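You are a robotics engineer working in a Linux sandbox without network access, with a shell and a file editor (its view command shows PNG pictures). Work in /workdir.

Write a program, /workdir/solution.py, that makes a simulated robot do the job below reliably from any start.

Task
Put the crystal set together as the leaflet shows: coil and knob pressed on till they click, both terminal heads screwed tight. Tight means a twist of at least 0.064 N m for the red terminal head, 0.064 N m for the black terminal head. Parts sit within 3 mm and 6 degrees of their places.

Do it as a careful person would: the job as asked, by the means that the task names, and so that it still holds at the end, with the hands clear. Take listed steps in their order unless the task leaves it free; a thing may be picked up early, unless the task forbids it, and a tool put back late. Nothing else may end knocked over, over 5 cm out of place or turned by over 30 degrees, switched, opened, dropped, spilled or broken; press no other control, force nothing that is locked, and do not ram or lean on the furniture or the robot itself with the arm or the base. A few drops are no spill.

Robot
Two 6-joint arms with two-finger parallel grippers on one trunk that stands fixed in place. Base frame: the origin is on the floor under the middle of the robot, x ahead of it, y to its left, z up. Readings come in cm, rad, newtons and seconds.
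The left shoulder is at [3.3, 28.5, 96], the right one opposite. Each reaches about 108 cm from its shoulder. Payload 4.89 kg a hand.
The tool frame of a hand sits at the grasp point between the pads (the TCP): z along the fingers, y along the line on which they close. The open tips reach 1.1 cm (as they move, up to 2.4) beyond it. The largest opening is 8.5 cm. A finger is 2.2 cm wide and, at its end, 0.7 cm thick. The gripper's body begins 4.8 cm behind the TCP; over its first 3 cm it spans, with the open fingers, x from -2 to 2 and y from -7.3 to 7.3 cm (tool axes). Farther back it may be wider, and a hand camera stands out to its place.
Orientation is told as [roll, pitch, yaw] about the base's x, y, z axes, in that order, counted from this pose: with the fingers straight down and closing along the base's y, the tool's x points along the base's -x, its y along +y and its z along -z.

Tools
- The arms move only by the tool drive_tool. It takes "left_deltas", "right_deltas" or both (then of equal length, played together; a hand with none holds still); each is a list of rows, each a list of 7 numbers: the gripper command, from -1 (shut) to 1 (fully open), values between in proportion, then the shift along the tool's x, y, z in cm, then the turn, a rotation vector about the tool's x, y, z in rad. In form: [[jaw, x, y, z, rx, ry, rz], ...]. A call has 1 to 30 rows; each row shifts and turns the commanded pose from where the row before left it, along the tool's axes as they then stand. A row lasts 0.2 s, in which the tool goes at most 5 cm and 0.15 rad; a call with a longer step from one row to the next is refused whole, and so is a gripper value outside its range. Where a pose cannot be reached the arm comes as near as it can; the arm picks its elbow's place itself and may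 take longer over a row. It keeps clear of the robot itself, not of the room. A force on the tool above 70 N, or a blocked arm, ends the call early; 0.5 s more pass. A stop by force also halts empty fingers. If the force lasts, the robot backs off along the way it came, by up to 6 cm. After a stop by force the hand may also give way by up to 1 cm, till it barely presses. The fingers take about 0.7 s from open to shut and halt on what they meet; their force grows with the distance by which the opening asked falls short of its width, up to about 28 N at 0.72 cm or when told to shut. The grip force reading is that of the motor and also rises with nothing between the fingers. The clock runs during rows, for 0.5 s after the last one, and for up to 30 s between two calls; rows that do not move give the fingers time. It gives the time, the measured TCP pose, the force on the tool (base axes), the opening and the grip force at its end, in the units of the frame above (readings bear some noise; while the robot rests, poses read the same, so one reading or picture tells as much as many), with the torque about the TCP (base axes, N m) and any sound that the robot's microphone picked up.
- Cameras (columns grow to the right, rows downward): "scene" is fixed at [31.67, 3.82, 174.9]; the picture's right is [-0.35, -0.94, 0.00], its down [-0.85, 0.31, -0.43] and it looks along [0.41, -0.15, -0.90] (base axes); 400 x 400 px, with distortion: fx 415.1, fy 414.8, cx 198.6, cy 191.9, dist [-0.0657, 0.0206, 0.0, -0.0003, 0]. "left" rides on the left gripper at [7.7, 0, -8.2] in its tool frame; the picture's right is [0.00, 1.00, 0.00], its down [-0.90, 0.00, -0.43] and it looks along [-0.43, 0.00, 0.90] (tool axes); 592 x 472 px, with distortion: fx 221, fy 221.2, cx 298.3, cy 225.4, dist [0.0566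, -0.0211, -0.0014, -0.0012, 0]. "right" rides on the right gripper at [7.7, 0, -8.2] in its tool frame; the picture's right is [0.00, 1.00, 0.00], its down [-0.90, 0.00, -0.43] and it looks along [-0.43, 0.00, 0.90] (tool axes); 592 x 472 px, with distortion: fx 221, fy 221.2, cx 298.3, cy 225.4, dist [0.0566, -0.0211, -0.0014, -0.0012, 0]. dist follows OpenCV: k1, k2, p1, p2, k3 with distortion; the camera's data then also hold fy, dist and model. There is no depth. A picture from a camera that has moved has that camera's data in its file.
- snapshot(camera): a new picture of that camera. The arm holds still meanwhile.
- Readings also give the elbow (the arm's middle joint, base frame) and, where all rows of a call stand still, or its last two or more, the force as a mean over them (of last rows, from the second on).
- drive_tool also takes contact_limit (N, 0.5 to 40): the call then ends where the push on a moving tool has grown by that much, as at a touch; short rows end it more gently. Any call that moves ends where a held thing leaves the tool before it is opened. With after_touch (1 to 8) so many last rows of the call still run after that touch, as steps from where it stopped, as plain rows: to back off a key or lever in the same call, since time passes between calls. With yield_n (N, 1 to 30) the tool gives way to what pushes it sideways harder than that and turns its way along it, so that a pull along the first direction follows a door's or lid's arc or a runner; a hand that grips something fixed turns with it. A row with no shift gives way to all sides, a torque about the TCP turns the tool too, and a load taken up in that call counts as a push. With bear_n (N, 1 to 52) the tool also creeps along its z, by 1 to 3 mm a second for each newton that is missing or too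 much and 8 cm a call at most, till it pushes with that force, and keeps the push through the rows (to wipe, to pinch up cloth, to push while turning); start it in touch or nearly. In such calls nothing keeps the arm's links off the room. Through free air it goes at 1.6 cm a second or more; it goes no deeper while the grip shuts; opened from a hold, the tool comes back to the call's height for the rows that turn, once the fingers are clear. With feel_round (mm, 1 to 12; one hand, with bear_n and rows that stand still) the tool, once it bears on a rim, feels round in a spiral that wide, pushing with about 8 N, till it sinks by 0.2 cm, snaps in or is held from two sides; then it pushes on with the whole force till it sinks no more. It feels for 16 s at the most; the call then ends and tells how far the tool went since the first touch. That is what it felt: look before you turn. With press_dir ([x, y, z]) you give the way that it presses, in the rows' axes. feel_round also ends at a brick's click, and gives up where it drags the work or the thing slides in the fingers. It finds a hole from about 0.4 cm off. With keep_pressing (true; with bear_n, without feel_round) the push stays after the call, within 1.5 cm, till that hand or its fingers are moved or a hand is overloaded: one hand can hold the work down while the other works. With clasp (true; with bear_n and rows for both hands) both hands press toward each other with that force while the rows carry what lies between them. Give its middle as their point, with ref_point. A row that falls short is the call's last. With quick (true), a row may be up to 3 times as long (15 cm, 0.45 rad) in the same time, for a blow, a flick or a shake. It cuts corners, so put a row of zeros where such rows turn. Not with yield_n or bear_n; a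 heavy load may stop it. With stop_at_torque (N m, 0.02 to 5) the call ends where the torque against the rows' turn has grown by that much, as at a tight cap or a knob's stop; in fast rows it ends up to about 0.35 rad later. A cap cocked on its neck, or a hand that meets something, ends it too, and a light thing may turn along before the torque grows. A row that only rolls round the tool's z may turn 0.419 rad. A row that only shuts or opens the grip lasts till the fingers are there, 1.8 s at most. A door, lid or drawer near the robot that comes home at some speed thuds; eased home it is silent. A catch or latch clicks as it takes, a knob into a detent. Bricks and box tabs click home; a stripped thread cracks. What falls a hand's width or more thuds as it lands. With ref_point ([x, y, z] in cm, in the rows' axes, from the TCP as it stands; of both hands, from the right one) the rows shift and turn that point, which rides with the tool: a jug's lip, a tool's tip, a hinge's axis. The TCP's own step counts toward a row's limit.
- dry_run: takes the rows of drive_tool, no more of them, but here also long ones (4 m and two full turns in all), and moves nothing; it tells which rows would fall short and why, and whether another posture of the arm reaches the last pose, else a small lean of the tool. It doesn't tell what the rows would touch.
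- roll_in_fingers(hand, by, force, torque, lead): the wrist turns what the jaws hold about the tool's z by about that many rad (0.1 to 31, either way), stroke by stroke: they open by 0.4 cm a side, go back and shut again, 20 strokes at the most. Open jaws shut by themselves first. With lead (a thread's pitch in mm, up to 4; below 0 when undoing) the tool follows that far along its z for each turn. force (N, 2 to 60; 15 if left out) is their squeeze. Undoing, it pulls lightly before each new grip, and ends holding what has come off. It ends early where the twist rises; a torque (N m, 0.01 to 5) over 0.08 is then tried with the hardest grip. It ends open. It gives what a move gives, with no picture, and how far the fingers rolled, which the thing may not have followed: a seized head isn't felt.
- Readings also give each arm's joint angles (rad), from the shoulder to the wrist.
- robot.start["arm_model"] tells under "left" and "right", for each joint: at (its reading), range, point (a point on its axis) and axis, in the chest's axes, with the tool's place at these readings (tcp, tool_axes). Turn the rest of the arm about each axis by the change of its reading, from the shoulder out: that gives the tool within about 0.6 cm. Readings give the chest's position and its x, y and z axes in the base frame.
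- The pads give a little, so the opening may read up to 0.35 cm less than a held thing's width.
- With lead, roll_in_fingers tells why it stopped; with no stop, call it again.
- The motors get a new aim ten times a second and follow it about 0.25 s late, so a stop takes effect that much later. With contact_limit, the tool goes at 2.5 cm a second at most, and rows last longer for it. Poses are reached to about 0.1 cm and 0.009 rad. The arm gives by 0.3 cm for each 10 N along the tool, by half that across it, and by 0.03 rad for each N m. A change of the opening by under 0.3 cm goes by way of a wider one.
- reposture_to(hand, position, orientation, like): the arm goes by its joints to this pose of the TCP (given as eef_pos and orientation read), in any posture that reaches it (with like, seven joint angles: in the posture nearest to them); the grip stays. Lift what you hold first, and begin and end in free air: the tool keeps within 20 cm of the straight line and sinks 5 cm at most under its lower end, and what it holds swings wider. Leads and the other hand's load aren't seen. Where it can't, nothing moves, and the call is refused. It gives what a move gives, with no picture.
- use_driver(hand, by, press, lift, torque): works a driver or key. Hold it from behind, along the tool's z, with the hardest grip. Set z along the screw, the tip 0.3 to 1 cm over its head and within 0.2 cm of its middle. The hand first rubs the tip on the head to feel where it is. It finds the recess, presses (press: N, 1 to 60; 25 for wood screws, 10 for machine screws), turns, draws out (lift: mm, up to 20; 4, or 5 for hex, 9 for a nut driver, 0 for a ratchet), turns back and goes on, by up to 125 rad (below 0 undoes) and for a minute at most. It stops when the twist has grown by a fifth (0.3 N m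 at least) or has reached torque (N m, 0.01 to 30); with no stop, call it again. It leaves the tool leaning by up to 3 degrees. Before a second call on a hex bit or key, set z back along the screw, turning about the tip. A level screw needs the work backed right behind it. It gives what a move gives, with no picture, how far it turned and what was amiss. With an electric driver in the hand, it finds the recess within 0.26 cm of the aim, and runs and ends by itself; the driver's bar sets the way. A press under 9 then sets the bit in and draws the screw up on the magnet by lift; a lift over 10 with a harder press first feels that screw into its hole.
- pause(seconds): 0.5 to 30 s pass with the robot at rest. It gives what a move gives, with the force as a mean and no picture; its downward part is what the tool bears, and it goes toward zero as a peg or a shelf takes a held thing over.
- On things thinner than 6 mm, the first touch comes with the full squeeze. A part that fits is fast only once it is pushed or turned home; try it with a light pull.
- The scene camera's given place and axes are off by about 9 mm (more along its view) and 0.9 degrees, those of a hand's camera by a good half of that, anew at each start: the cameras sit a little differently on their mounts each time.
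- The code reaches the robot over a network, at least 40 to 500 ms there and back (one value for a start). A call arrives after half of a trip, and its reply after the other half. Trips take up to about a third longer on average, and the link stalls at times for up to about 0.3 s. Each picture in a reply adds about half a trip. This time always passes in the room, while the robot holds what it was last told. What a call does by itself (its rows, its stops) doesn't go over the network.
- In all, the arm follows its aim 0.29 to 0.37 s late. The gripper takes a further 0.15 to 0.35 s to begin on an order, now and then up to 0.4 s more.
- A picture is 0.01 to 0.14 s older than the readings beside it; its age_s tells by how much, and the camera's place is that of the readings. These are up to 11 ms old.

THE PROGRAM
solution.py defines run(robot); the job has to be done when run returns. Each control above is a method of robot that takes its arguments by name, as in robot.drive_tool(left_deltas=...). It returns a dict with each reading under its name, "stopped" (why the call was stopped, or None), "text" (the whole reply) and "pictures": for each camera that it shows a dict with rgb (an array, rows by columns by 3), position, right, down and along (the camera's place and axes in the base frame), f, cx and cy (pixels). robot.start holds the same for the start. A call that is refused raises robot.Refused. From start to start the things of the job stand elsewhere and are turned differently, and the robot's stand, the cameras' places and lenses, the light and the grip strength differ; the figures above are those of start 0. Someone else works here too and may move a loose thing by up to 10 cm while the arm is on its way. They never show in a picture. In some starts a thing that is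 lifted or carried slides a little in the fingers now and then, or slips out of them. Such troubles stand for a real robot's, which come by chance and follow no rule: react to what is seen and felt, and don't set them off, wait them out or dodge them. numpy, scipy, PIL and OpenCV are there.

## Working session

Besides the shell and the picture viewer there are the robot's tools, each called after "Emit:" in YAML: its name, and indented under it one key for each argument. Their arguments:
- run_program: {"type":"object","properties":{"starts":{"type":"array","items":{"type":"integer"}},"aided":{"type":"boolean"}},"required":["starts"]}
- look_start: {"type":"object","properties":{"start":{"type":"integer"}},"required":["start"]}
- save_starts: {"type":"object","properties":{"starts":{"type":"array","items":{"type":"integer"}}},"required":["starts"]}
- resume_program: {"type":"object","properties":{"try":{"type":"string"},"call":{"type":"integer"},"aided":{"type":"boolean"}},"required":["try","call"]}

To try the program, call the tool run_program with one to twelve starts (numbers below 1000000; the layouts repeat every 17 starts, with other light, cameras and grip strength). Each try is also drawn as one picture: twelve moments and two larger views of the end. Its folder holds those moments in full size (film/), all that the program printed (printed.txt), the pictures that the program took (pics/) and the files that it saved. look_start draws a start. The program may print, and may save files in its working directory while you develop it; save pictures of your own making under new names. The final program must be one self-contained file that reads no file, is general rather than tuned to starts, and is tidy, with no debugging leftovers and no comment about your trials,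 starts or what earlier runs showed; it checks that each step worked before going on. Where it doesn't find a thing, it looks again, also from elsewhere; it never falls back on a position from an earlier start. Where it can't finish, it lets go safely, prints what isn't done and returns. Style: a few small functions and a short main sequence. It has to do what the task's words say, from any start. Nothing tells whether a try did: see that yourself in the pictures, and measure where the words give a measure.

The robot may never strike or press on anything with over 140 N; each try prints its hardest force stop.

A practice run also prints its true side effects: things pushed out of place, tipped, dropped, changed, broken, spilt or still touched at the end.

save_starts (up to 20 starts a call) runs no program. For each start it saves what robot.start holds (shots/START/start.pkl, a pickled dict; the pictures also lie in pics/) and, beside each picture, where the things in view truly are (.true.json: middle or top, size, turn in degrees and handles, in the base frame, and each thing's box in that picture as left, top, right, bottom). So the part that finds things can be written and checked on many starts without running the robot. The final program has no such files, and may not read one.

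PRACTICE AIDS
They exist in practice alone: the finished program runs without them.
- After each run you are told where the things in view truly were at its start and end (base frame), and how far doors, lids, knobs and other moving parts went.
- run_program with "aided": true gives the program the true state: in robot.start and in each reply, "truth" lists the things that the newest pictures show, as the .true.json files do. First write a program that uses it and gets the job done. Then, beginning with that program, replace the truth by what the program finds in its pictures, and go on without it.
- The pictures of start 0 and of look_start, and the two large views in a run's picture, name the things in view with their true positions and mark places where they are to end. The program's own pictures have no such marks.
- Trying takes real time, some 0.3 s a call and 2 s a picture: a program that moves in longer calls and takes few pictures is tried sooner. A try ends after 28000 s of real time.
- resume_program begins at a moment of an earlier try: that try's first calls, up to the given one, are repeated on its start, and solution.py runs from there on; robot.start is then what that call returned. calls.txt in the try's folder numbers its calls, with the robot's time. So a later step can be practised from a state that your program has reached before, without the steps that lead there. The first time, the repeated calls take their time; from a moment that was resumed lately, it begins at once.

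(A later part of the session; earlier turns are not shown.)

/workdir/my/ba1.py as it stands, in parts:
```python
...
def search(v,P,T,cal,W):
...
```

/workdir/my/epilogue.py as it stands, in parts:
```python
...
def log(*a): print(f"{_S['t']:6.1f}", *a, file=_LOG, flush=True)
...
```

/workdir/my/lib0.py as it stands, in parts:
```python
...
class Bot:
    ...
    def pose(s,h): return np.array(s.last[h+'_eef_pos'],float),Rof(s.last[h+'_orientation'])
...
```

Emit:
run_program:
  starts: [51,52,53,54,55,57,58,60,61,62,63,64]
  aided: true

```text
start 51: the program ran to its end; ended at 1673 s after 598 calls; force stops 0; side effects: none; picture: runs/018_start51/film.png
truly, at the start (base frame, cm): crystal set middle [79.4, 5.5, 78.3], turned 33.0 degrees; crystal cup middle [60.1, 13.5, 76.3], turned -116.0 degrees; glass tube middle [63.1, -14.1, 76.0], turned -86.0 degrees; whisker cap middle [67.4, 13.5, 78.0], turned -44.0 degrees; green ring coil middle [93.1, -10.3, 79.8], turned -44.0 degrees; cream skirted knob middle [87.0, -12.3, 76.1], turned -109.0 degrees; red terminal head middle [52.0, 0.7, 75.9], turned -41.0 degrees; black terminal head middle [61.7, 16.7, 75.9], turned 88.0 degrees; blue t-shirt middle [48.4, 32.6, 78.8]; wash basket middle [47.4, 30.4, 76.5], turned -135.0 degrees; yellow duster middle [70.0, 47.9, 75.8]
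truly, at the end (base frame, cm): crystal set middle [80.7, 6.6, 78.3], turned 33.0 degrees; crystal cup middle [75.3, 5.2, 80.9], turned -128.0 degrees; glass tube middle [75.4, 5.3, 81.9], turned -115.0 degrees; whisker cap middle [75.3, 5.3, 84.2], turned -57.0 degrees; green ring coil middle [83.6, 7.0, 81.8], turned 17.0 degrees; cream skirted knob middle [82.9, 4.7, 81.3], turned -107.0 degrees; red terminal head middle [77.4, -0.8, 81.2], turned -54.0 degrees; black terminal head middle [88.8, 6.7, 81.2], turned 18.0 degrees; blue t-shirt middle [48.4, 32.6, 78.8]; wash basket middle [47.4, 30.4, 76.5], turned -135.0 degrees
Trying again: the base is not where it was.
Trying again: the coil is not where it was expected.
Trying again: the coil is not where it was expected.
Trying again: no hand can take the coil.
Trying again: the coil is not where it was expected.
Trying again: the coil is not where it was expected.
Trying again: the coil is not where it was expected.
Trying again: no hand can take the coil.
Trying again: the coil is not where it was expected.
Trying again: the coil is not where it was expected.
Trying again: the coil is not where it was expected.
Stopped: the coil could not be put on. Not done: coil
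time 1673.1 calls 598 cpu 809

start 52: the program ran to its end; ended at 921 s after 383 calls; force stops 0; side effects: none; picture: runs/018_start52/film.png
truly, at the start (base frame, cm): crystal set middle [87.8, 15.3, 78.3], turned 129.0 degrees; crystal cup middle [56.9, 6.9, 75.2], turned -150.0 degrees; glass tube middle [58.3, 17.3, 77.1], turned 170.0 degrees; whisker cap middle [71.8, 23.7, 78.0], turned -45.0 degrees; green ring coil middle [97.2, -0.4, 79.8], turned -45.0 degrees; cream skirted knob middle [78.4, -11.7, 76.1], turned -161.0 degrees; red terminal head middle [78.0, 7.8, 75.9], turned 109.0 degrees; black terminal head middle [81.2, 3.5, 75.9], turned 62.0 degrees; blue t-shirt middle [51.9, 43.2, 78.8]; wash basket middle [50.9, 41.0, 76.5], turned -135.0 degrees; crystal set leaflet middle [96.9, 36.7, 87.3], turned -46.0 degrees; yellow duster middle [73.6, 58.5, 75.8]
truly, at the end (base frame, cm): crystal set middle [87.6, 15.3, 78.3], turned 128.0 degrees; crystal cup middle [89.4, 10.0, 80.9], turned -22.0 degrees; glass tube middle [89.5, 10.1, 81.9], turned 165.0 degrees; whisker cap middle [89.4, 10.0, 84.2], turned -48.0 degrees; green ring coil middle [82.3, 15.9, 84.3], turned -52.0 degrees; cream skirted knob middle [89.4, 17.6, 81.3], turned -139.0 degrees; red terminal head middle [95.3, 12.6, 81.2], turned 101.0 degrees; black terminal head middle [87.0, 23.3, 81.2], turned 119.0 degrees; blue t-shirt middle [51.9, 43.2, 78.8]; wash basket middle [50.9, 41.0, 76.5], turned -135.0 degrees
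Trying again: the black terminal head has been moved.
The crystal set is put together.
time 920.5 calls 383 cpu 202

start 53: the program ran to its end; ended at 1035 s after 374 calls; force stops 0; side effects: none; picture: runs/018_start53/film.png
truly, at the start (base frame, cm): crystal set middle [68.5, -5.5, 78.3], turned -139.0 degrees; crystal cup middle [54.6, 14.1, 76.3], turned 32.0 degrees; glass tube middle [75.6, 16.3, 77.1], turned 26.0 degrees; whisker cap middle [63.6, 16.2, 78.0], turned -45.0 degrees; green ring coil middle [89.1, -7.7, 79.8], turned -45.0 degrees; cream skirted knob middle [80.6, -17.7, 76.1], turned 11.0 degrees; red terminal head middle [61.1, 20.7, 75.9], turned -95.0 degrees; black terminal head middle [93.4, -5.0, 75.9], turned 59.0 degrees; blue t-shirt middle [44.9, 36.1, 78.8]; wash basket middle [43.8, 33.9, 76.5], turned -135.0 degrees; yellow duster middle [66.5, 51.4, 75.8]; teal job board middle [73.2, 1.1, 75.8], turned -45.0 degrees; crystal set leaflet middle [98.3, 27.8, 87.3], turned -45.0 degrees
truly, at the end (base frame, cm): crystal set middle [68.4, -5.5, 78.3], turned -139.0 degrees; crystal cup middle [54.6, 14.1, 76.3], turned 32.0 degrees; glass tube middle [75.6, 16.3, 77.1], turned 26.0 degrees; whisker cap middle [63.6, 16.2, 78.0], turned -45.0 degrees; green ring coil middle [89.1, -7.7, 79.8], turned -45.0 degrees; cream skirted knob middle [80.6, -17.7, 76.1], turned 11.0 degrees; red terminal head middle [70.6, 2.3, 81.2], turned -174.0 degrees; black terminal head middle [93.4, -5.0, 75.9], turned 59.0 degrees; blue t-shirt middle [44.9, 36.1, 78.8]; wash basket middle [43.8, 33.9, 76.5], turned -135.0 degrees
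Trying again: the black terminal head has been moved.
Trying again: the black terminal head has been moved.
Trying again: no hand can take the black terminal head.
Trying again: the black terminal head has been moved.
Trying again: the black terminal head has been moved.
Trying again: no hand can take the black terminal head.
Trying again: the black terminal head has been moved.
Trying again: the black terminal head has been moved.
Trying again: no hand can take the black terminal head.
Trying again: the black terminal head has been moved.
Trying again: the black terminal head has been moved.
Trying again: no hand can take the black terminal head.
Stopped: the black terminal head could not be put on. Not done: black terminal head, knob, crystal cup, glass tube, whisker cap, coil
time 1034.7 calls 374 cpu 756

start 54: the program ran to its end; ended at 729 s after 287 calls; force stops 0; side effects: none; picture: runs/018_start54/film.png
truly, at the start (base frame, cm): crystal set middle [77.7, 9.3, 78.3], turned -102.0 degrees; crystal cup middle [61.9, -4.0, 75.2], turned -72.0 degrees; glass tube middle [54.2, 12.2, 77.1], turned 5.0 degrees; whisker cap middle [64.7, 23.7, 78.0], turned -45.0 degrees; green ring coil middle [90.2, -0.4, 79.8], turned -45.0 degrees; cream skirted knob middle [68.7, -7.8, 76.1], turned 180.0 degrees; red terminal head middle [76.3, -12.1, 75.9], turned 44.0 degrees; black terminal head middle [48.8, 19.2, 75.9], turned 176.0 degrees; blue t-shirt middle [44.9, 43.2, 78.8]; wash basket middle [43.8, 41.0, 76.5], turned -135.0 degrees; yellow duster middle [66.5, 58.5, 75.8]; teal job board middle [74.2, 8.5, 75.8], turned -45.0 degrees; crystal set leaflet middle [97.9, 31.7, 87.3], turned -31.0 degrees
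truly, at the end (base frame, cm): crystal set middle [77.5, 9.2, 78.3], turned -102.0 degrees; crystal cup middle [80.3, 13.9, 80.9], turned -84.0 degrees; glass tube middle [80.2, 13.9, 81.9], turned -7.0 degrees; whisker cap middle [80.2, 13.9, 84.2], turned -57.0 degrees; green ring coil middle [80.4, 4.7, 84.3], turned -102.0 degrees; cream skirted knob middle [74.6, 8.9, 81.3], turned -162.0 degrees; red terminal head middle [74.5, 16.7, 81.2], turned 68.0 degrees; black terminal head middle [71.8, 3.4, 81.2], turned 60.0 degrees; blue t-shirt middle [44.9, 43.2, 78.8]; wash basket middle [43.8, 41.0, 76.5], turned -135.0 degrees
The crystal set is put together.
time 728.9 calls 287 cpu 130

start 55: the program ran to its end; ended at 1625 s after 579 calls; force stops 0; side effects: none; picture: runs/018_start55/film.png
truly, at the start (base frame, cm): crystal set middle [82.6, 0.1, 78.3], turned 117.0 degrees; crystal cup middle [53.5, 7.9, 76.3], turned -95.0 degrees; glass tube middle [58.0, -9.8, 77.1], turned -94.0 degrees; whisker cap middle [64.7, 9.5, 78.0], turned -45.0 degrees; green ring coil middle [90.2, -14.5, 79.8], turned -45.0 degrees; cream skirted knob middle [75.6, -24.1, 76.1], turned 127.0 degrees; red terminal head middle [66.6, -25.3, 74.8], turned -26.0 degrees; black terminal head middle [55.9, 14.9, 75.9], turned 106.0 degrees; blue t-shirt middle [44.9, 29.0, 78.8]; wash basket middle [43.8, 26.9, 76.5], turned -135.0 degrees; teal job board middle [74.2, -5.7, 75.8], turned -45.0 degrees; yellow duster middle [66.5, 44.4, 75.8]; crystal set leaflet middle [97.8, 21.3, 87.3], turned -43.0 degrees
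truly, at the end (base frame, cm): crystal set middle [82.4, 0.2, 78.3], turned 116.0 degrees; crystal cup middle [83.0, -5.2, 80.9], turned 156.0 degrees; glass tube middle [83.0, -5.3, 81.9], turned -65.0 degrees; whisker cap middle [83.0, -5.3, 84.2], turned -102.0 degrees; green ring coil middle [77.4, 1.9, 84.4], turned -64.0 degrees; cream skirted knob middle [84.6, 2.2, 81.3], turned 136.0 degrees; red terminal head middle [89.3, -4.0, 81.2], turned -63.0 degrees; black terminal head middle [83.4, 8.3, 81.2], turned -4.0 degrees; blue t-shirt middle [44.9, 29.0, 78.8]
Trying again: the whisker cap does not find its seat.
Trying again: the arm was held up on its way.
Trying again: the whisker cap is not where it was expected.
Trying again: no hand can take the whisker cap.
Trying again: the whisker cap is not where it was expected.
Trying again: the coil is not where it was expected.
The crystal set is put together.
time 1624.8 calls 579 cpu 451

start 57: the program ran to its end; ended at 668 s after 294 calls; force stops 0; side effects: none; picture: runs/018_start57/film.png
truly, at the start (base frame, cm): crystal set middle [81.0, 13.7, 78.3], turned 145.0 degrees; crystal cup middle [67.9, -9.9, 75.2], turned 153.0 degrees; glass tube middle [76.4, 1.3, 77.1], turned -46.0 degrees; whisker cap middle [68.2, 20.2, 78.0], turned -45.0 degrees; green ring coil middle [93.7, -3.9, 79.8], turned -45.0 degrees; cream skirted knob middle [78.0, -18.2, 76.1], turned 150.0 degrees; red terminal head middle [68.4, -0.1, 75.9], turned -51.0 degrees; black terminal head middle [58.9, -4.0, 74.8], turned 64.0 degrees; blue t-shirt middle [48.4, 39.6, 78.8]; wash basket middle [47.4, 37.5, 76.5], turned -135.0 degrees; yellow duster middle [70.0, 55.0, 75.8]; crystal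 set leaflet middle [96.6, 28.6, 87.3], turned -50.0 degrees; teal job board middle [77.8, 4.9, 75.8], turned -45.0 degrees
truly, at the end (base frame, cm): crystal set middle [81.0, 13.6, 78.3], turned 145.0 degrees; crystal cup middle [84.2, 9.1, 80.9], turned 83.0 degrees; glass tube middle [84.2, 9.1, 81.9], turned -96.0 degrees; whisker cap middle [84.2, 9.1, 84.2], turned -49.0 degrees; green ring coil middle [75.7, 12.7, 84.3], turned -35.0 degrees; cream skirted knob middle [82.0, 16.4, 81.3], turned 175.0 degrees; red terminal head middle [89.1, 13.3, 81.2], turned -24.0 degrees; black terminal head middle [78.0, 21.2, 81.2], turned 14.0 degrees; blue t-shirt middle [48.4, 39.6, 78.8]; wash basket middle [47.4, 37.5, 76.5], turned -135.0 degrees
The crystal set is put together.
time 667.8 calls 294 cpu 128

start 58: the program ran to its end; ended at 867 s after 398 calls; force stops 0; side effects: none; picture: runs/018_start58/film.png
truly, at the start (base frame, cm): crystal set middle [89.0, 8.9, 78.3], turned 25.0 degrees; crystal cup middle [80.7, -1.5, 76.3], turned -128.0 degrees; glass tube middle [58.8, 13.8, 77.1], turned -31.0 degrees; whisker cap middle [75.3, 20.2, 78.0], turned -45.0 degrees; green ring coil middle [100.8, -3.9, 79.8], turned -45.0 degrees; cream skirted knob middle [65.7, 1.2, 76.1], turned -77.0 degrees; red terminal head middle [92.2, -17.7, 75.9], turned -133.0 degrees; black terminal head middle [84.5, 24.4, 75.9], turned -168.0 degrees; blue t-shirt middle [55.5, 39.6, 78.8]; wash basket middle [54.4, 37.5, 76.5], turned -135.0 degrees; yellow duster middle [77.1, 55.0, 75.8]
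truly, at the end (base frame, cm): crystal set middle [88.8, 9.0, 78.3], turned 25.0 degrees; crystal cup middle [83.3, 8.4, 80.9], turned 169.0 degrees; glass tube middle [83.3, 8.4, 81.9], turned -52.0 degrees; whisker cap middle [83.3, 8.4, 84.2], turned -63.0 degrees; green ring coil middle [90.8, 14.1, 84.4], turned 25.0 degrees; cream skirted knob middle [90.7, 6.8, 81.3], turned -68.0 degrees; red terminal head middle [84.5, 2.1, 81.2], turned -108.0 degrees; black terminal head middle [96.8, 7.8, 81.2], turned 111.0 degrees; blue t-shirt middle [55.5, 39.6, 78.8]; wash basket middle [54.4, 37.5, 76.5], turned -135.0 degrees
The crystal set is put together.
time 866.6 calls 398 cpu 160

start 60: the program ran to its end; ended at 990 s after 387 calls; force stops 0; side effects: none; picture: runs/018_start60/film.png
truly, at the start (base frame, cm): crystal set middle [80.6, 0.0, 78.3], turned 64.0 degrees; crystal cup middle [59.1, -9.8, 75.3], turned -151.0 degrees; glass tube middle [67.8, -13.9, 77.1], turned -100.0 degrees; whisker cap middle [66.9, 12.7, 78.0], turned -47.0 degrees; green ring coil middle [91.8, -12.0, 79.8], turned -47.0 degrees; cream skirted knob middle [73.9, -22.2, 76.1], turned -111.0 degrees; red terminal head middle [51.5, 0.4, 75.9], turned -66.0 degrees; black terminal head middle [95.3, -5.5, 75.9], turned 82.0 degrees; blue t-shirt middle [48.4, 32.6, 78.8]; wash basket middle [47.4, 30.4, 76.5], turned -135.0 degrees; teal job board middle [76.1, -2.8, 75.8], turned -47.0 degrees
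truly, at the end (base frame, cm): crystal set middle [80.5, -0.1, 78.3], turned 63.0 degrees; crystal cup middle [59.1, -9.8, 75.3], turned -153.0 degrees; glass tube middle [67.8, -13.9, 77.1], turned -100.0 degrees; whisker cap middle [66.9, 12.7, 78.0], turned -47.0 degrees; green ring coil middle [91.8, -12.0, 79.8], turned -47.0 degrees; cream skirted knob middle [73.9, -22.2, 76.1], turned -111.0 degrees; red terminal head middle [81.3, -8.2, 81.2], turned -77.0 degrees; black terminal head middle [95.3, -5.5, 75.9], turned 82.0 degrees; blue t-shirt middle [48.4, 32.6, 78.8]; wash basket middle [47.4, 30.4, 76.5], turned -135.0 degrees
Trying again: the black terminal head has been moved.
Trying again: the black terminal head has been moved.
Trying again: the black terminal head has been moved.
Trying again: the black terminal head has been moved.
Trying again: the black terminal head has been moved.
Trying again: the black terminal head has been moved.
Trying again: the black terminal head has been moved.
Trying again: the black terminal head has been moved.
Trying again: the black terminal head has been moved.
Trying again: the black terminal head has been moved.
Trying again: the black terminal head has been moved.
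Trying again: the black terminal head has been moved.
Stopped: the black terminal head could not be put on. Not done: black terminal head, knob, crystal cup, glass tube, whisker cap, coil
time 989.6 calls 387 cpu 770

start 61: the program ran to its end; ended at 1299 s after 475 calls; force stops 0; side effects: none; picture: runs/018_start61/film.png
truly, at the start (base frame, cm): crystal set middle [56.7, -42.8, 78.3], turned 99.0 degrees; crystal cup middle [40.9, -42.6, 76.3], turned 11.0 degrees; glass tube middle [34.5, -50.6, 77.1], turned 114.0 degrees; whisker cap middle [52.5, -27.9, 78.0], turned -90.0 degrees; green ring coil middle [53.7, -62.9, 79.8], turned -90.0 degrees; cream skirted knob middle [30.6, -42.3, 75.7], turned 76.0 degrees; red terminal head middle [58.8, -23.1, 75.9], turned 179.0 degrees; black terminal head middle [33.1, -63.3, 75.9], turned 77.0 degrees; blue t-shirt middle [52.2, -1.2, 78.8]; wash basket middle [50.0, -2.0, 76.5], turned -180.0 degrees; teal job board middle [48.6, -45.4, 75.8], turned -90.0 degrees; yellow duster middle [78.4, -5.6, 75.8]; crystal set leaflet middle [82.2, -39.3, 87.3], turned -86.0 degrees
truly, at the end (base frame, cm): crystal set middle [56.7, -42.8, 78.3], turned 99.0 degrees; crystal cup middle [40.9, -42.6, 76.3], turned 11.0 degrees; glass tube middle [34.5, -50.6, 77.1], turned 114.0 degrees; whisker cap middle [52.5, -27.9, 78.0], turned -90.0 degrees; green ring coil middle [53.7, -62.9, 79.8], turned -90.0 degrees; cream skirted knob middle [30.6, -42.3, 75.7], turned 76.0 degrees; red terminal head middle [62.1, -48.8, 81.2], turned 161.0 degrees; black terminal head middle [60.0, -35.4, 81.2], turned 131.0 degrees; teal job board middle [48.6, -45.4, 75.8], turned -90.0 degrees
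Trying again: the arm was held up on its way.
Trying again: the arm was held up on its way.
Trying again: the arm was held up on its way.
Trying again: the arm was held up on its way.
Trying again: the arm was held up on its way.
Trying again: the arm was held up on its way.
Trying again: the arm was held up on its way.
Trying again: the arm was held up on its way.
Trying again: the arm was held up on its way.
Trying again: the arm was held up on its way.
Trying again: the arm was held up on its way.
Trying again: the arm was held up on its way.
Stopped: the knob could not be put on. Not done: knob, crystal cup, glass tube, whisker cap, coil
time 1299.0 calls 475 cpu 732

start 62: the program ran to its end; ended at 1383 s after 469 calls; force stops 0; side effects: none; picture: runs/018_start62/film.png
truly, at the start (base frame, cm): crystal set middle [80.0, 0.5, 78.3], turned -143.0 degrees; crystal cup middle [59.4, -19.2, 75.2], turned 71.0 degrees; glass tube middle [73.2, -20.7, 77.1], turned 42.0 degrees; whisker cap middle [68.6, 7.9, 78.0], turned -45.0 degrees; green ring coil middle [94.0, -16.2, 79.8], turned -45.0 degrees; cream skirted knob middle [99.0, -12.6, 76.1], turned -99.0 degrees; red terminal head middle [62.3, -4.5, 75.9], turned 115.0 degrees; black terminal head middle [70.0, -10.1, 75.9], turned -18.0 degrees; blue t-shirt middle [48.4, 25.5, 78.8]; wash basket middle [47.4, 23.3, 76.5], turned -135.0 degrees; yellow duster middle [70.0, 40.8, 75.8]
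truly, at the end (base frame, cm): crystal set middle [79.8, 0.4, 78.3], turned -143.0 degrees; crystal cup middle [59.4, -19.2, 75.2], turned 71.0 degrees; glass tube middle [73.2, -20.7, 77.1], turned 42.0 degrees; whisker cap middle [68.6, 7.9, 78.0], turned -45.0 degrees; green ring coil middle [94.0, -16.2, 79.8], turned -45.0 degrees; cream skirted knob middle [99.0, -12.6, 76.1], turned -99.0 degrees; red terminal head middle [82.5, 8.0, 81.2], turned 130.0 degrees; black terminal head middle [71.7, -0.2, 81.2], turned -67.0 degrees; blue t-shirt middle [48.4, 25.5, 78.8]
Trying again: the knob has been moved.
Trying again: the knob has been moved.
Trying again: the knob has been moved.
Trying again: the knob has been moved.
Trying again: the knob has been moved.
Trying again: the knob has been moved.
Trying again: the knob has been moved.
Trying again: the knob has been moved.
Trying again: the knob has been moved.
Trying again: the knob has been moved.
Trying again: the knob has been moved.
Trying again: the knob has been moved.
Stopped: the knob could not be put on. Not done: knob, crystal cup, glass tube, whisker cap, coil
time 1382.4 calls 469 cpu 726

start 63: the program ran to its end; ended at 1149 s after 433 calls; force stops 0; side effects: none; picture: runs/018_start63/film.png
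truly, at the start (base frame, cm): crystal set middle [75.7, 2.8, 78.3], turned -45.0 degrees; crystal cup middle [52.0, -1.6, 75.2], turned 9.0 degrees; glass tube middle [69.0, 20.8, 77.1], turned 66.0 degrees; whisker cap middle [64.7, 16.6, 78.0], turned -45.0 degrees; green ring coil middle [90.2, -7.4, 79.8], turned -45.0 degrees; cream skirted knob middle [72.1, -10.4, 76.1], turned -51.0 degrees; red terminal head middle [62.6, -15.1, 74.8], turned -47.0 degrees; black terminal head middle [77.0, 18.9, 75.9], turned -157.0 degrees; blue t-shirt middle [44.9, 36.1, 78.8]; wash basket middle [43.8, 33.9, 76.5], turned -135.0 degrees; teal job board middle [74.2, 1.4, 75.8], turned -45.0 degrees; yellow duster middle [66.5, 51.4, 75.8]
truly, at the end (base frame, cm): crystal set middle [76.0, 3.0, 78.3], turned -47.0 degrees; crystal cup middle [73.7, 8.0, 80.9], turned -8.0 degrees; glass tube middle [73.7, 8.0, 81.9], turned 78.0 degrees; whisker cap middle [73.7, 8.0, 84.2], turned -49.0 degrees; green ring coil middle [81.3, 2.8, 84.3], turned -47.0 degrees; cream skirted knob middle [74.5, 0.5, 81.3], turned -53.0 degrees; red terminal head middle [68.1, 4.9, 81.2], turned 77.0 degrees; black terminal head middle [77.4, -5.0, 81.2], turned 171.0 degrees; blue t-shirt middle [44.9, 36.1, 78.8]; wash basket middle [43.8, 33.9, 76.5], turned -135.0 degrees
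Trying again: something is in the way of the red terminal head.
Trying again: something is in the way of the red terminal head.
Trying again: something is in the way of the red terminal head.
The crystal set is put together.
time 1148.3 calls 433 cpu 376

start 64: the program ran to its end; ended at 908 s after 393 calls; force stops 0; side effects: none; picture: runs/018_start64/film.png
truly, at the start (base frame, cm): crystal set middle [78.6, 16.1, 78.3], turned 84.0 degrees; crystal cup middle [65.2, -1.6, 76.3], turned 29.0 degrees; glass tube middle [61.2, 9.2, 77.1], turned 102.0 degrees; whisker cap middle [64.7, 23.7, 78.0], turned -45.0 degrees; green ring coil middle [90.2, -0.4, 79.8], turned -45.0 degrees; cream skirted knob middle [77.1, -11.4, 76.1], turned 135.0 degrees; red terminal head middle [84.8, -0.1, 75.9], turned -114.0 degrees; black terminal head middle [58.2, -1.1, 74.8], turned -78.0 degrees; blue t-shirt middle [44.8, 43.2, 78.8]; wash basket middle [43.8, 41.0, 76.5], turned -135.0 degrees; crystal set leaflet middle [95.8, 36.6, 87.3], turned -33.0 degrees; teal job board middle [74.2, 8.5, 75.8], turned -45.0 degrees; yellow duster middle [66.5, 58.5, 75.8]; folded blue t-shirt middle [105.9, -23.4, 76.9], turned -44.0 degrees
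truly, at the end (base frame, cm): crystal set middle [78.4, 16.1, 78.3], turned 82.0 degrees; crystal cup middle [75.9, 11.2, 80.9], turned 51.0 degrees; glass tube middle [75.9, 11.1, 81.9], turned 125.0 degrees; whisker cap middle [75.9, 11.1, 84.2], turned -53.0 degrees; green ring coil middle [75.2, 20.3, 84.3], turned 82.0 degrees; cream skirted knob middle [81.3, 16.5, 81.3], turned 158.0 degrees; red terminal head middle [81.9, 8.7, 81.2], turned -112.0 degrees; black terminal head middle [83.7, 22.2, 81.2], turned -83.0 degrees; blue t-shirt middle [44.8, 43.2, 78.8]; wash basket middle [43.8, 41.0, 76.5], turned -135.0 degrees
Trying again: the red terminal head has been moved.
Trying again: the black terminal head is not where it was expected.
The crystal set is put together.
time 907.8 calls 393 cpu 272
```

```bash
cd /workdir; cat > my/lg <<'EOF'
#!/bin/bash
# lg RUN_DIR [from_t to_t]: compact log
awk -v a=${2:-0} -v b=${3:-99999} '{ if ($3=="support") { n++; last=$0 } else { if ($1+0>=a && $1+0<=b) { if (n==1) print last; print }; n=0 } }' /workdir/runs/$1/log.txt | sed -e 's/terminal head/head/' -e 's/stopped in row/STOP row/' -e 's/(\(right\|left\) hand): //' -e 's/; the commanded pose.*//' -e 's/([0-9.]*s) //' -e 's/<advance\(<put_on\)\?//' -e "s/{'contact_limit': \([0-9.]*\)}/cl\1/" -e "s/'press_dir': ''//" -e 's/the force on the tool changed by as much as was asked/touch/' -e 's/ (t=[0-9.]*)//' -e 's/the \(right\|left\) tool went since the first touch/went/'
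EOF
grep -h "SLIDE" runs/018_*/log.txt | cut -c1-200; for r in 51 55; do grep -n "TROUBLE" runs/018_start$r/log.txt | head -4; done; t=$(grep -m1 "TROUBLE" runs/018_start51/log.txt | awk '{print int($1)}'); my/lg 018_start51 $((t-14)) $((t+18)) | grep -v ">> plan\|snap " | cut -c1-220
```

```text
 459.1 !! SLIDE crystal cup [0.70 -0.00 -0.16 -0.00 -0.15 0.00] now [74.16 4.38 83.52] TRUE [73.8, 4.3, 83.8] yaw -129.0 tilt 0 z [82.6, 84.9] (t=459.1)
 582.9 !! SLIDE coil [-0.36 0.01 0.24 0.00 0.09 0.00] now [80.49 10.69 88.95] TRUE [80.6, 10.8, 87.5] yaw 32.0 tilt 0 z [83.1, 91.9] (t=582.9)
 656.8 !! SLIDE coil [0.13 -0.03 0.12 -0.00 0.04 -0.00] now [81.15 11.16 88.98] TRUE [81.2, 11.3, 87.6] yaw 32.0 tilt 6 z [82.9, 92.3] (t=656.8)
 802.7 !! SLIDE whisker cap [-0.20 -0.02 0.50 -0.00 0.01 0.00] now [88.86 9.79 87.81] TRUE [89.1, 9.8, 87.4] yaw -52.0 tilt 1 z [85.2, 89.5] (t=802.7)
  98.9 !! SLIDE red terminal head [0.05 -0.01 0.25 -0.00 -0.04 0.00] now [74.48 16.97 84.96] TRUE [74.6, 17.0, 84.8] yaw 64.0 tilt 1 z [84.0, 85.7] (t=98.9)
 729.2 !! SLIDE knob [-0.33 -0.04 -0.01 -0.00 -0.00 0.00] now [84.27 1.99 84.70] TRUE [84.4, 2.0, 84.4] yaw 136.0 tilt 1 z [83.4, 85.5] (t=729.2)
 842.1 !! SLIDE glass tube [0.33 -0.04 -0.33 -0.01 -0.03 0.00] now [83.11 -5.04 84.65] TRUE [82.9, -5.2, 85.0] yaw -68.0 tilt 0 z [83.0, 87.0] (t=842.1)
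 891.6 !! SLIDE whisker cap [-0.10 -0.02 0.55 -0.00 -0.04 0.00] now [82.64 -5.16 87.92] TRUE [82.9, -5.1, 87.3] yaw -65.0 tilt 0 z [85.2, 89.4] (t=891.6)
 923.5 !! SLIDE whisker cap [0.42 -0.02 -0.64 -0.00 -0.09 0.00] now [64.72 9.72 80.65] TRUE [64.7, 9.7, 80.6] yaw -47.0 tilt 0 z [78.5, 82.7] (t=923.5)
1571.5 !! SLIDE coil [-0.36 -0.07 0.40 -0.01 0.10 -0.00] now [77.26 2.30 89.08] TRUE [77.3, 2.1, 87.3] yaw -64.0 tilt 0 z [82.9, 91.7] (t=1571.5)
 111.7 !! SLIDE red terminal head [-0.13 -0.01 0.23 -0.00 -0.02 0.00] now [89.02 13.29 85.11] TRUE [89.1, 13.3, 84.9] yaw -26.0 tilt 0 z [84.1, 85.7] (t=111.7)
 477.9 !! SLIDE crystal cup [0.27 -0.01 -0.20 -0.00 0.00 0.00] now [84.44 9.16 83.87] TRUE [84.2, 9.2, 84.0] yaw 83.0 tilt 1 z [82.8, 85.2] (t=477.9)
 592.1 !! SLIDE crystal cup [0.53 0.40 -0.40 0.00 -0.10 -0.00] now [83.49 8.12 83.65] TRUE [83.3, 8.6, 84.1] yaw -179.0 tilt 0 z [82.9, 85.3] (t=592.1)
 647.6 !! SLIDE crystal cup [0.37 0.01 -0.37 0.00 -0.01 -0.00] now [72.96 0.93 79.29] TRUE [72.5, 1.1, 79.5] yaw 175.0 tilt 2 z [78.3, 80.7] (t=647.6)
 681.3 !! SLIDE crystal cup [0.46 0.00 -0.33 0.00 -0.04 -0.00] now [83.64 8.18 83.62] TRUE [83.3, 8.3, 84.0] yaw 169.0 tilt 0 z [82.8, 85.2] (t=681.3)
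 769.3 !! SLIDE whisker cap [0.35 0.03 -0.45 0.00 -0.04 -0.00] now [83.58 8.41 86.98] TRUE [83.3, 8.6, 87.4] yaw -66.0 tilt 0 z [85.3, 89.5] (t=769.3)
 819.4 !! SLIDE coil [0.05 -0.37 0.12 0.00 -0.01 0.00] now [90.86 13.66 88.96] TRUE [90.8, 14.0, 87.5] yaw 24.0 tilt 1 z [83.0, 91.9] (t=819.4)
 103.2 !! SLIDE red terminal head [0.18 0.40 0.20 -0.00 -0.21 0.00] now [61.44 -2.80 79.71] TRUE [61.8, -2.7, 79.4] yaw -165.0 tilt 90 z [78.1, 80.7] (t=103.2)
 947.4 !! SLIDE crystal cup [-0.05 -0.01 -0.31 -0.00 0.06 0.00] now [73.76 8.21 83.60] TRUE [73.5, 8.1, 83.9] yaw -8.0 tilt 0 z [82.7, 85.1] (t=947.4)
1047.5 !! SLIDE whisker cap [0.33 -0.01 -0.43 -0.00 -0.03 0.00] now [73.87 8.17 87.11] TRUE [73.6, 8.0, 87.5] yaw -47.0 tilt 1 z [85.4, 89.7] (t=1047.5)
 727.3 !! SLIDE crystal cup [0.13 -0.00 -0.16 -0.00 0.04 -0.00] now [76.23 11.11 83.84] TRUE [76.0, 11.1, 84.0] yaw 51.0 tilt 0 z [82.8, 85.2] (t=727.3)
476: 653.5 !! TROUBLE in refit_base the base is not where it was
477: 653.5 !! TROUBLE in insert the base is not where it was
478: 653.5 !! TROUBLE in advance the base is not where it was
526: 771.9 !! TROUBLE in examine the coil is not where it was expected
489: 918.6 !! TROUBLE in insert the whisker cap does not find its seat
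490: 918.6 !! TROUBLE in advance the whisker cap does not find its seat
544:1022.5 !! TROUBLE in insert the arm was held up on its way
545:1022.5 !! TROUBLE in advance the arm was held up on its way
 646.2 #299 r travel<pick 12  [80.96 10.87 91.41] [0.00 -0.19 0.57] F [0.2 0.5 -0.2] T [0.00 -0.01 -0.04] gap 2.59 0.0
 646.2 >> colour_share 1.00
 646.2 >> support 0.58
 647.9 #301 r pick 2 cl8.0 [80.97 10.84 89.51] [0.00 -0.19 0.57] F [-0.3 -0.6 0.4] T [0.02 0.06 -0.01] gap 2.59 0.2
 649.4 #302 r pick 4 cl8.0 [80.95 10.86 88.60] [0.00 -0.19 0.57] F [1.4 0.0 -0.1] T [0.03 0.02 0.01] gap 2.59 0.0
 650.6 #303 r set_gap<pick 1  [80.95 10.86 88.61] [0.00 -0.19 0.57] F [1.1 0.5 -0.3] T [0.01 0.03 0.00] gap 1.41 38.3
 652.4 #304 r rise<pick 4  [81.09 10.88 91.86] [0.01 -0.19 0.56] F [0.4 -0.1 -11.9] T [0.51 -0.07 -0.03] gap 1.47 38.9
 652.4 >> pick coil mid [81.09 10.94 85.72] foot z 79.90 tilt 0 yaw 33
 653.5 #305 r travel<carry<insert 2  [80.35 10.45 91.78] [0.00 -0.19 0.57] F [0.8 0.9 -12.1] T [0.33 -0.13 0.06] gap 1.47 38.8
 653.5 >> best_fit coil 0.69 d [-0.18 0.02 -0.13] rot [-0.00 -0.05 -0.00]
 653.5 >> support 0.27
 653.5 !! TROUBLE in refit_base the base is not where it was
 653.5 !! TROUBLE in insert the base is not where it was
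 653.5 !! TROUBLE in advance the base is not where it was
 655.7 #307 r rise<let_go<put_on 4  [80.43 10.55 94.91] [0.00 -0.19 0.57] F [-0.1 0.4 -12.8] T [0.45 -0.05 0.01] gap 1.47 39.2
 656.8 #308 r travel<carry<set_down 2  [80.89 10.98 91.72] [-0.01 -0.18 0.56] F [0.0 1.8 -9.0] T [0.16 0.08 -0.03] gap 1.47 38.3
 656.8 >> best_fit coil 0.70 d [-0.24 0.02 -0.11] rot [-0.00 -0.04 -0.00]
 656.8 >> support 0.24
 656.8 !! SLIDE coil [0.13 -0.03 0.12 -0.00 0.04 -0.00] now [81.15 11.16 88.98] TRUE [81.2, 11.3, 87.6] yaw 32.0 tilt 6 z [82.9, 92.3]
 659.0 #310 r lower<set_down<let_go 3 cl8.0 [80.92 10.73 91.22] [-0.02 -0.15 0.58] F [0.5 -0.6 -0.9] T [-0.04 0.00 0.00] gap 1.42 38.5 STOP row 3 touch
 661.3 #311 r press<lower<set_down 8 {'bear_n': 5.0, } [80.92 10.74 92.53] [-0.02 -0.15 0.58] F [0.3 -0.4 -0.2] T [0.01 -0.02 -0.02] gap 1.42 38.6
```

```bash
cd /workdir; t=$(grep -m1 "TROUBLE" runs/018_start55/log.txt | awk '{print int($1)}'); my/lg 018_start55 $((t-32)) $((t+25)) | grep -v "snap " | cut -c1-260
```

```text
 886.7 #342 r set_gap<pick 1  [64.59 9.52 81.19] [0.00 0.01 0.53] F [-0.6 -0.6 1.0] T [0.01 -0.01 -0.02] gap 1.37 24.9
 888.5 #343 r rise<pick 4  [64.58 9.64 84.41] [0.00 0.01 0.53] F [-0.5 0.2 -0.8] T [0.00 0.04 0.02] gap 1.37 24.7
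 888.5 >> pick whisker cap mid [64.62 9.61 78.00] foot z 75.90 tilt 0 yaw -45
 891.6 #344 r travel<carry<insert 10  [82.80 -5.14 90.56] [-0.00 0.01 0.19] F [0.6 -0.1 -1.3] T [-0.02 0.01 0.02] gap 1.37 25.0
 891.6 >> best_fit whisker cap 0.67 d [0.21 0.01 -0.55] rot [-0.00 0.04 0.00]
 891.6 >> support 0.59
 891.6 !! SLIDE whisker cap [-0.10 -0.02 0.55 -0.00 -0.04 0.00] now [82.64 -5.16 87.92] TRUE [82.9, -5.1, 87.3] yaw -65.0 tilt 0 z [85.2, 89.4]
 891.6 >> support 0.78
 891.6 >> refit_base [82.25 0.26] 115.7 TRUE [82.4, 0.2, 78.3] yaw 116.0 tilt 0 z [75.1, 81.5]
 895.0 #346 r lower<insert 4 cl8.0 [82.88 -5.23 87.94] [0.00 -0.04 0.19] F [-0.1 0.0 -1.1] T [0.02 -0.02 0.00] gap 1.37 24.8
 896.3 #347 r lower<insert 2  [82.99 -5.23 87.87] [0.00 -0.04 0.19] F [-0.1 -0.8 -0.6] T [-0.01 -0.02 0.02] gap 1.37 25.0
 898.8 #348 r lower<insert 9 cl6.0 [82.93 -5.22 87.40] [0.00 -0.04 0.19] F [0.2 0.0 0.5] T [-0.02 -0.01 -0.03] gap 1.37 25.0 STOP row 8 touch
 901.4 #349 r press<lower<insert 8 {'bear_n': 5.0, } [82.93 -5.21 87.39] [0.00 -0.04 0.19] F [-1.2 -0.6 6.2] T [-0.03 0.05 0.01] gap 1.37 25.3
 918.6 #350 r press<lower<insert 2 {'bear_n': 8.0, , 'feel_round': 3.0} [83.01 -5.08 87.32] [-0.00 -0.03 0.17] F [-8.7 -2.5 7.9] T [-0.18 0.43 -0.03] gap 1.37 25.0 went: [0.09, 0.14, -0.06]
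 918.6 >> lower whisker cap off [0.02 0.11 0.48]
 918.6 !! TROUBLE in insert the whisker cap does not find its seat
 918.6 !! TROUBLE in advance the whisker cap does not find its seat
 920.4 #351 r rise<let_go<put_on 4  [83.20 -5.05 90.15] [0.00 -0.04 0.19] F [-0.5 -0.5 -2.1] T [-0.03 -0.01 0.01] gap 1.37 25.0
 923.5 #352 r travel<carry<set_down 10  [64.64 9.63 83.94] [0.01 -0.04 0.52] F [-0.3 0.1 -0.3] T [-0.02 0.00 -0.02] gap 1.37 24.4
 923.5 >> best_fit whisker cap 0.64 d [-0.13 0.01 0.65] rot [-0.00 0.09 0.00]
 923.5 >> support 0.48
 923.5 !! SLIDE whisker cap [0.42 -0.02 -0.64 -0.00 -0.09 0.00] now [64.72 9.72 80.65] TRUE [64.7, 9.7, 80.6] yaw -47.0 tilt 0 z [78.5, 82.7]
 926.3 #354 r lower<set_down<let_go 3 cl8.0 [64.29 9.42 82.38] [0.01 -0.13 0.52] F [0.4 0.0 -1.2] T [-0.02 0.01 -0.01] gap 1.37 24.9
 927.7 #355 r lower<set_down<let_go 2  [64.30 9.42 82.38] [0.01 -0.13 0.52] F [1.0 0.0 -1.7] T [0.02 0.05 0.03] gap 1.37 25.2
 930.2 #356 r lower<set_down<let_go 9 cl6.0 [64.33 9.33 81.72] [0.01 -0.13 0.52] F [-0.2 -0.6 -1.7] T [-0.02 0.05 0.00] gap 1.37 24.3 STOP row 8 touch
 932.8 #357 r press<lower<set_down 8 {'bear_n': 5.0, } [64.36 9.37 81.35] [0.01 -0.13 0.52] F [0.9 0.5 2.5] T [-0.04 -0.02 0.03] gap 1.37 24.6
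 932.8 >> lower whisker cap off [0.09 0.01 0.09]
 934.4 #358 r set_gap<release<set_down 1  [64.28 9.38 81.14] [0.01 -0.13 0.52] F [-0.6 0.1 -0.1] T [0.00 -0.02 0.04] gap 2.45 0.1
 936.2 #359 r rise<release<set_down 4  [64.27 9.37 84.28] [0.01 -0.13 0.52] F [0.3 -0.5 -0.2] T [0.02 0.00 -0.02] gap 2.53 0.0
 939.6 #360 r travel<look<survey 11  [79.43 -26.24 91.60] [0.01 0.01 0.09] F [-0.2 -1.0 0.6] T [0.01 -0.02 0.01] gap 2.53 0.0
 942.6 #362 r travel<look<survey 6  [66.49 -13.55 91.95] [0.00 0.00 0.09] F [0.7 0.2 0.3] T [0.00 0.03 -0.02] gap 2.53 0.1
```

```bash
cd /workdir; cat > my/t8.py <<'EOF'
import glob,re,sys,numpy as np
for f in sorted(glob.glob(f'/workdir/runs/{sys.argv[1]}*/log.txt')):
    out=[]; name=''
    for l in open(f):
        m=re.search(r'>> pick (\S+)',l)
        if m: name=m.group(1)[:4]
        m=re.search(r'held \[(.*?)\] TRUE \[(.*?)\] yaw \S+ tilt (\d+)',l)
        if m:
            d=np.array(eval(m.group(2)))-np.array(m.group(1).split(),float)
            if name=='coil': d[2]+=1.42
            out.append(f"{name}{int(float(l.split()[0]))}:{d[0]:.1f},{d[1]:.1f},{d[2]:.1f}/{m.group(3)}"+('*' if abs(d).max()>.25 else ''))
    print(f.split('/')[-2][-7:],' '.join(out).replace('-0.0','0').replace('0.0','0').replace('0.','.'))
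EOF
python3 my/t8.py 018; my/lg 018_start51 575 646 | grep -v "snap \|travel<look\|support\|colour" | cut -c1-240
```

```text
start51 (.184:0,0,0/0 (.1233:0,0,.1/1 (.2408:0,0,0/0 (.1459:0,0,0/0 (.1505:-.1,0,0/0 (.1542:0,0,0/0 (.1582:0,0,-1.4/0* (.2653:.1,.2,-1.3/5* (.2656:.2,.3,-1.2/6*
start52 (.1110:.1,0,0/0 (.1494:0,0,.1/0 (.2654:0,.1,0/0 (.2713:0,0,0/1 (.1761:.1,0,.1/0 (.2802:0,.1,0/1 (.2867:0,0,-1.4/1*
start53 (.183:-.1,0,0/0
start54 (.198:.1,0,.1/1 (.1282:-.1,0,.1/0 (.2455:0,0,0/0 (.1514:0,0,0/0 (.2574:0,0,.1/0 (.1622:0,0,0/0 (.2669:0,0,-1.5/1*
start55 (.194:-.1,0,.1/1 (.1396:-.1,-.1,0/0 (.2729:-.2,0,-.4/1* (.1790:-.1,-.1,0/0 (.2842:0,0,0/0 (.1891:.1,0,-.1/0 (.1923:.1,.1,-.7/0* (.21416:0,-.1,-.1/2 (.21571:0,0,-1.5/0*
start57 (.1111:-.1,0,0/0 (.1268:0,0,0/0 (.1424:0,0,0/0 (.1477:0,-.1,0/1 (.1529:.1,0,0/0 (.1571:-.1,0,0/0 (.1613:.2,-.1,-1.8/4*
start58 (.183:0,0,0/0 (.1253:-.1,0,.1/0 (.2546:.1,-.1,0/0 (.1592:-.1,0,0/0 (.1647:0,.1,0/2 (.1681:0,0,0/0 (.2731:-.1,0,0/0 (.1769:-.1,.1,0/0 (.2819:0,0,-1.4/1*
start60 (.186:0,.1,.1/0
start61 (.192:-.1,0,0/0 (.1258:-.1,0,0/1
start62 (.195:0,0,.1/0 (.1284:0,0,0/0
start63 (.1103:0,0,.1/90 (.2501:-.1,0,-.1/1 (.2558:-.1,-.1,.1/0 (.1723:-.2,0,0/0 (.2888:0,0,-.1/0 (.1947:-.1,0,0/0 (.21000:0,0,-.1/0 (.11047:-.1,-.1,0/1 (.11091:0,-.1,-1.5/0*
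start64 (.2176:-.1,0,0/0 (.1410:0,0,0/0 (.1674:0,0,0/0 (.1727:0,0,0/0 (.1779:-.1,0,0/0 (.1823:0,0,0/0 (.1864:-.1,0,-1.4/1*
 576.3 #274 r pick 4 cl8.0 [93.08 -10.12 84.04] [-0.01 -0.40 -0.78] F [0.2 0.3 -0.6] T [0.00 0.01 0.00] gap 2.55 0.1
 577.6 #275 r set_gap<pick 1  [93.05 -10.22 84.02] [-0.00 -0.40 -0.78] F [0.5 -0.8 0.5] T [0.01 0.00 0.01] gap 1.39 39.5
 579.1 #276 r rise<pick 4  [93.15 -10.17 87.19] [-0.01 -0.40 -0.78] F [0.4 -0.4 -0.2] T [0.02 0.02 0.03] gap 1.39 38.4
 579.1 >> pick coil mid [93.11 -10.26 81.22] foot z 75.40 tilt 0 yaw -44
 582.9 #277 r travel<carry<insert 15  [80.54 10.74 91.70] [-0.00 -0.39 0.56] F [-0.4 -0.4 -0.9] T [-0.03 0.01 0.01] gap 1.39 39.3
 582.9 >> best_fit coil 0.87 d [0.13 -0.00 -0.13] rot [0.00 -0.09 0.00]
 582.9 !! SLIDE coil [-0.36 0.01 0.24 0.00 0.09 0.00] now [80.49 10.69 88.95] TRUE [80.6, 10.8, 87.5] yaw 32.0 tilt 0 z [83.1, 91.9]
 582.9 >> refit_base [79.46 5.34] 32.6 TRUE [79.4, 5.4, 78.3] yaw 33.0 tilt 0 z [75.1, 81.5]
 584.9 #279 r lower<insert 3 cl8.0 [80.75 10.66 90.40] [0.00 -0.31 0.56] F [0.3 0.6 -1.0] T [0.00 -0.04 0.03] gap 1.39 38.5
 586.0 #280 r lower<insert 2  [80.84 10.77 90.35] [0.00 -0.31 0.56] F [-0.2 -0.5 -0.9] T [0.02 -0.02 0.02] gap 1.39 38.9
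 587.9 #281 r lower<insert 14 cl6.0 [80.88 10.73 90.10] [0.00 -0.31 0.56] F [-0.3 0.3 0.7] T [0.02 -0.01 -0.01] gap 1.39 39.0 STOP row 7 touch
 590.2 #282 r press<lower<insert 8 {'bear_n': 5.0, } [80.88 10.74 90.09] [0.00 -0.31 0.56] F [-0.5 -0.9 4.6] T [-0.02 -0.01 -0.03] gap 1.39 38.7
 596.1 #283 r press<lower<insert 2 {'bear_n': 8.0, , 'feel_round': 3.0} [81.03 11.05 89.08] [-0.01 -0.32 0.57] F [0.5 0.9 0.8] T [0.04 -0.05 -0.03] gap 1.39 38.9 went: [0.15, 0.3, -1.01] STOP row 2 it sank and bears again, or is held from t
 596.1 >> lower coil off [0.29 0.27 0.62]
 598.8 #284 r press<press_home<insert 10 {'bear_n': 22.0, } [81.09 11.06 88.81] [-0.01 -0.33 0.57] F [0.4 -1.2 21.3] T [-0.01 -0.03 0.00] gap 1.39 38.8
 601.4 #285 r press<press_home<insert 10 {'bear_n': 28.6, } [81.16 11.08 88.67] [-0.01 -0.34 0.57] F [-1.0 0.2 26.8] T [0.10 -0.09 0.04] gap 1.39 38.9
 603.7 #286 r press<press_home<insert 8 {'bear_n': 2.0, } [81.14 11.09 88.68] [-0.01 -0.33 0.57] F [3.1 -0.8 0.6] T [0.15 -0.37 -0.01] gap 1.39 39.1
 603.7 >> press_home coil clicks 0 foot 80.12
 605.0 #287 r set_gap<release<insert 1  [81.11 11.03 88.62] [-0.02 -0.32 0.57] F [-1.0 0.0 -0.5] T [0.01 0.02 -0.01] gap 2.59 0.0
 606.5 #288 r rise<release<insert 4  [81.17 11.14 91.94] [-0.02 -0.32 0.57] F [0.7 0.2 0.1] T [0.01 -0.03 -0.03] gap 2.59 0.1
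 606.5 >> plan coil right cost 0.14 grip 0.00 w 1.37 [0.00 0.20 0.00] [-0.09 0.00 8.57] goal [80.60 10.58 79.90] tilt 0.0
 612.7 >> refit_base [79.44 5.35] 32.7 TRUE [79.4, 5.4, 78.3] yaw 33.0 tilt 0 z [75.1, 81.5]
 612.7 >> standing_pose 0.54 coil mid [81.05 10.85 85.72] foot z 79.90 tilt 0 yaw 33
 625.5 >> fallen_pose 0.32 coil mid [80.86 11.21 85.59] foot z 79.98 tilt 16 yaw -150
 625.5 >> standing_pose 0.43 coil mid [81.02 10.85 85.72] foot z 79.90 tilt 0 yaw 33
 625.5 >> examine coil mid [81.02 10.85 85.72] foot z 79.90 tilt 0 yaw 33 TRUE [80.8, 10.8, 84.6] yaw 33.0 tilt 5 z [79.9, 89.2] home [80.57 10.59 85.72]
 625.5 >> plan coil right cost 0.25 grip 0.00 w 1.37 [0.00 0.20 0.00] [-0.09 0.00 8.57] goal [80.57 10.59 79.90] tilt 0.0
```

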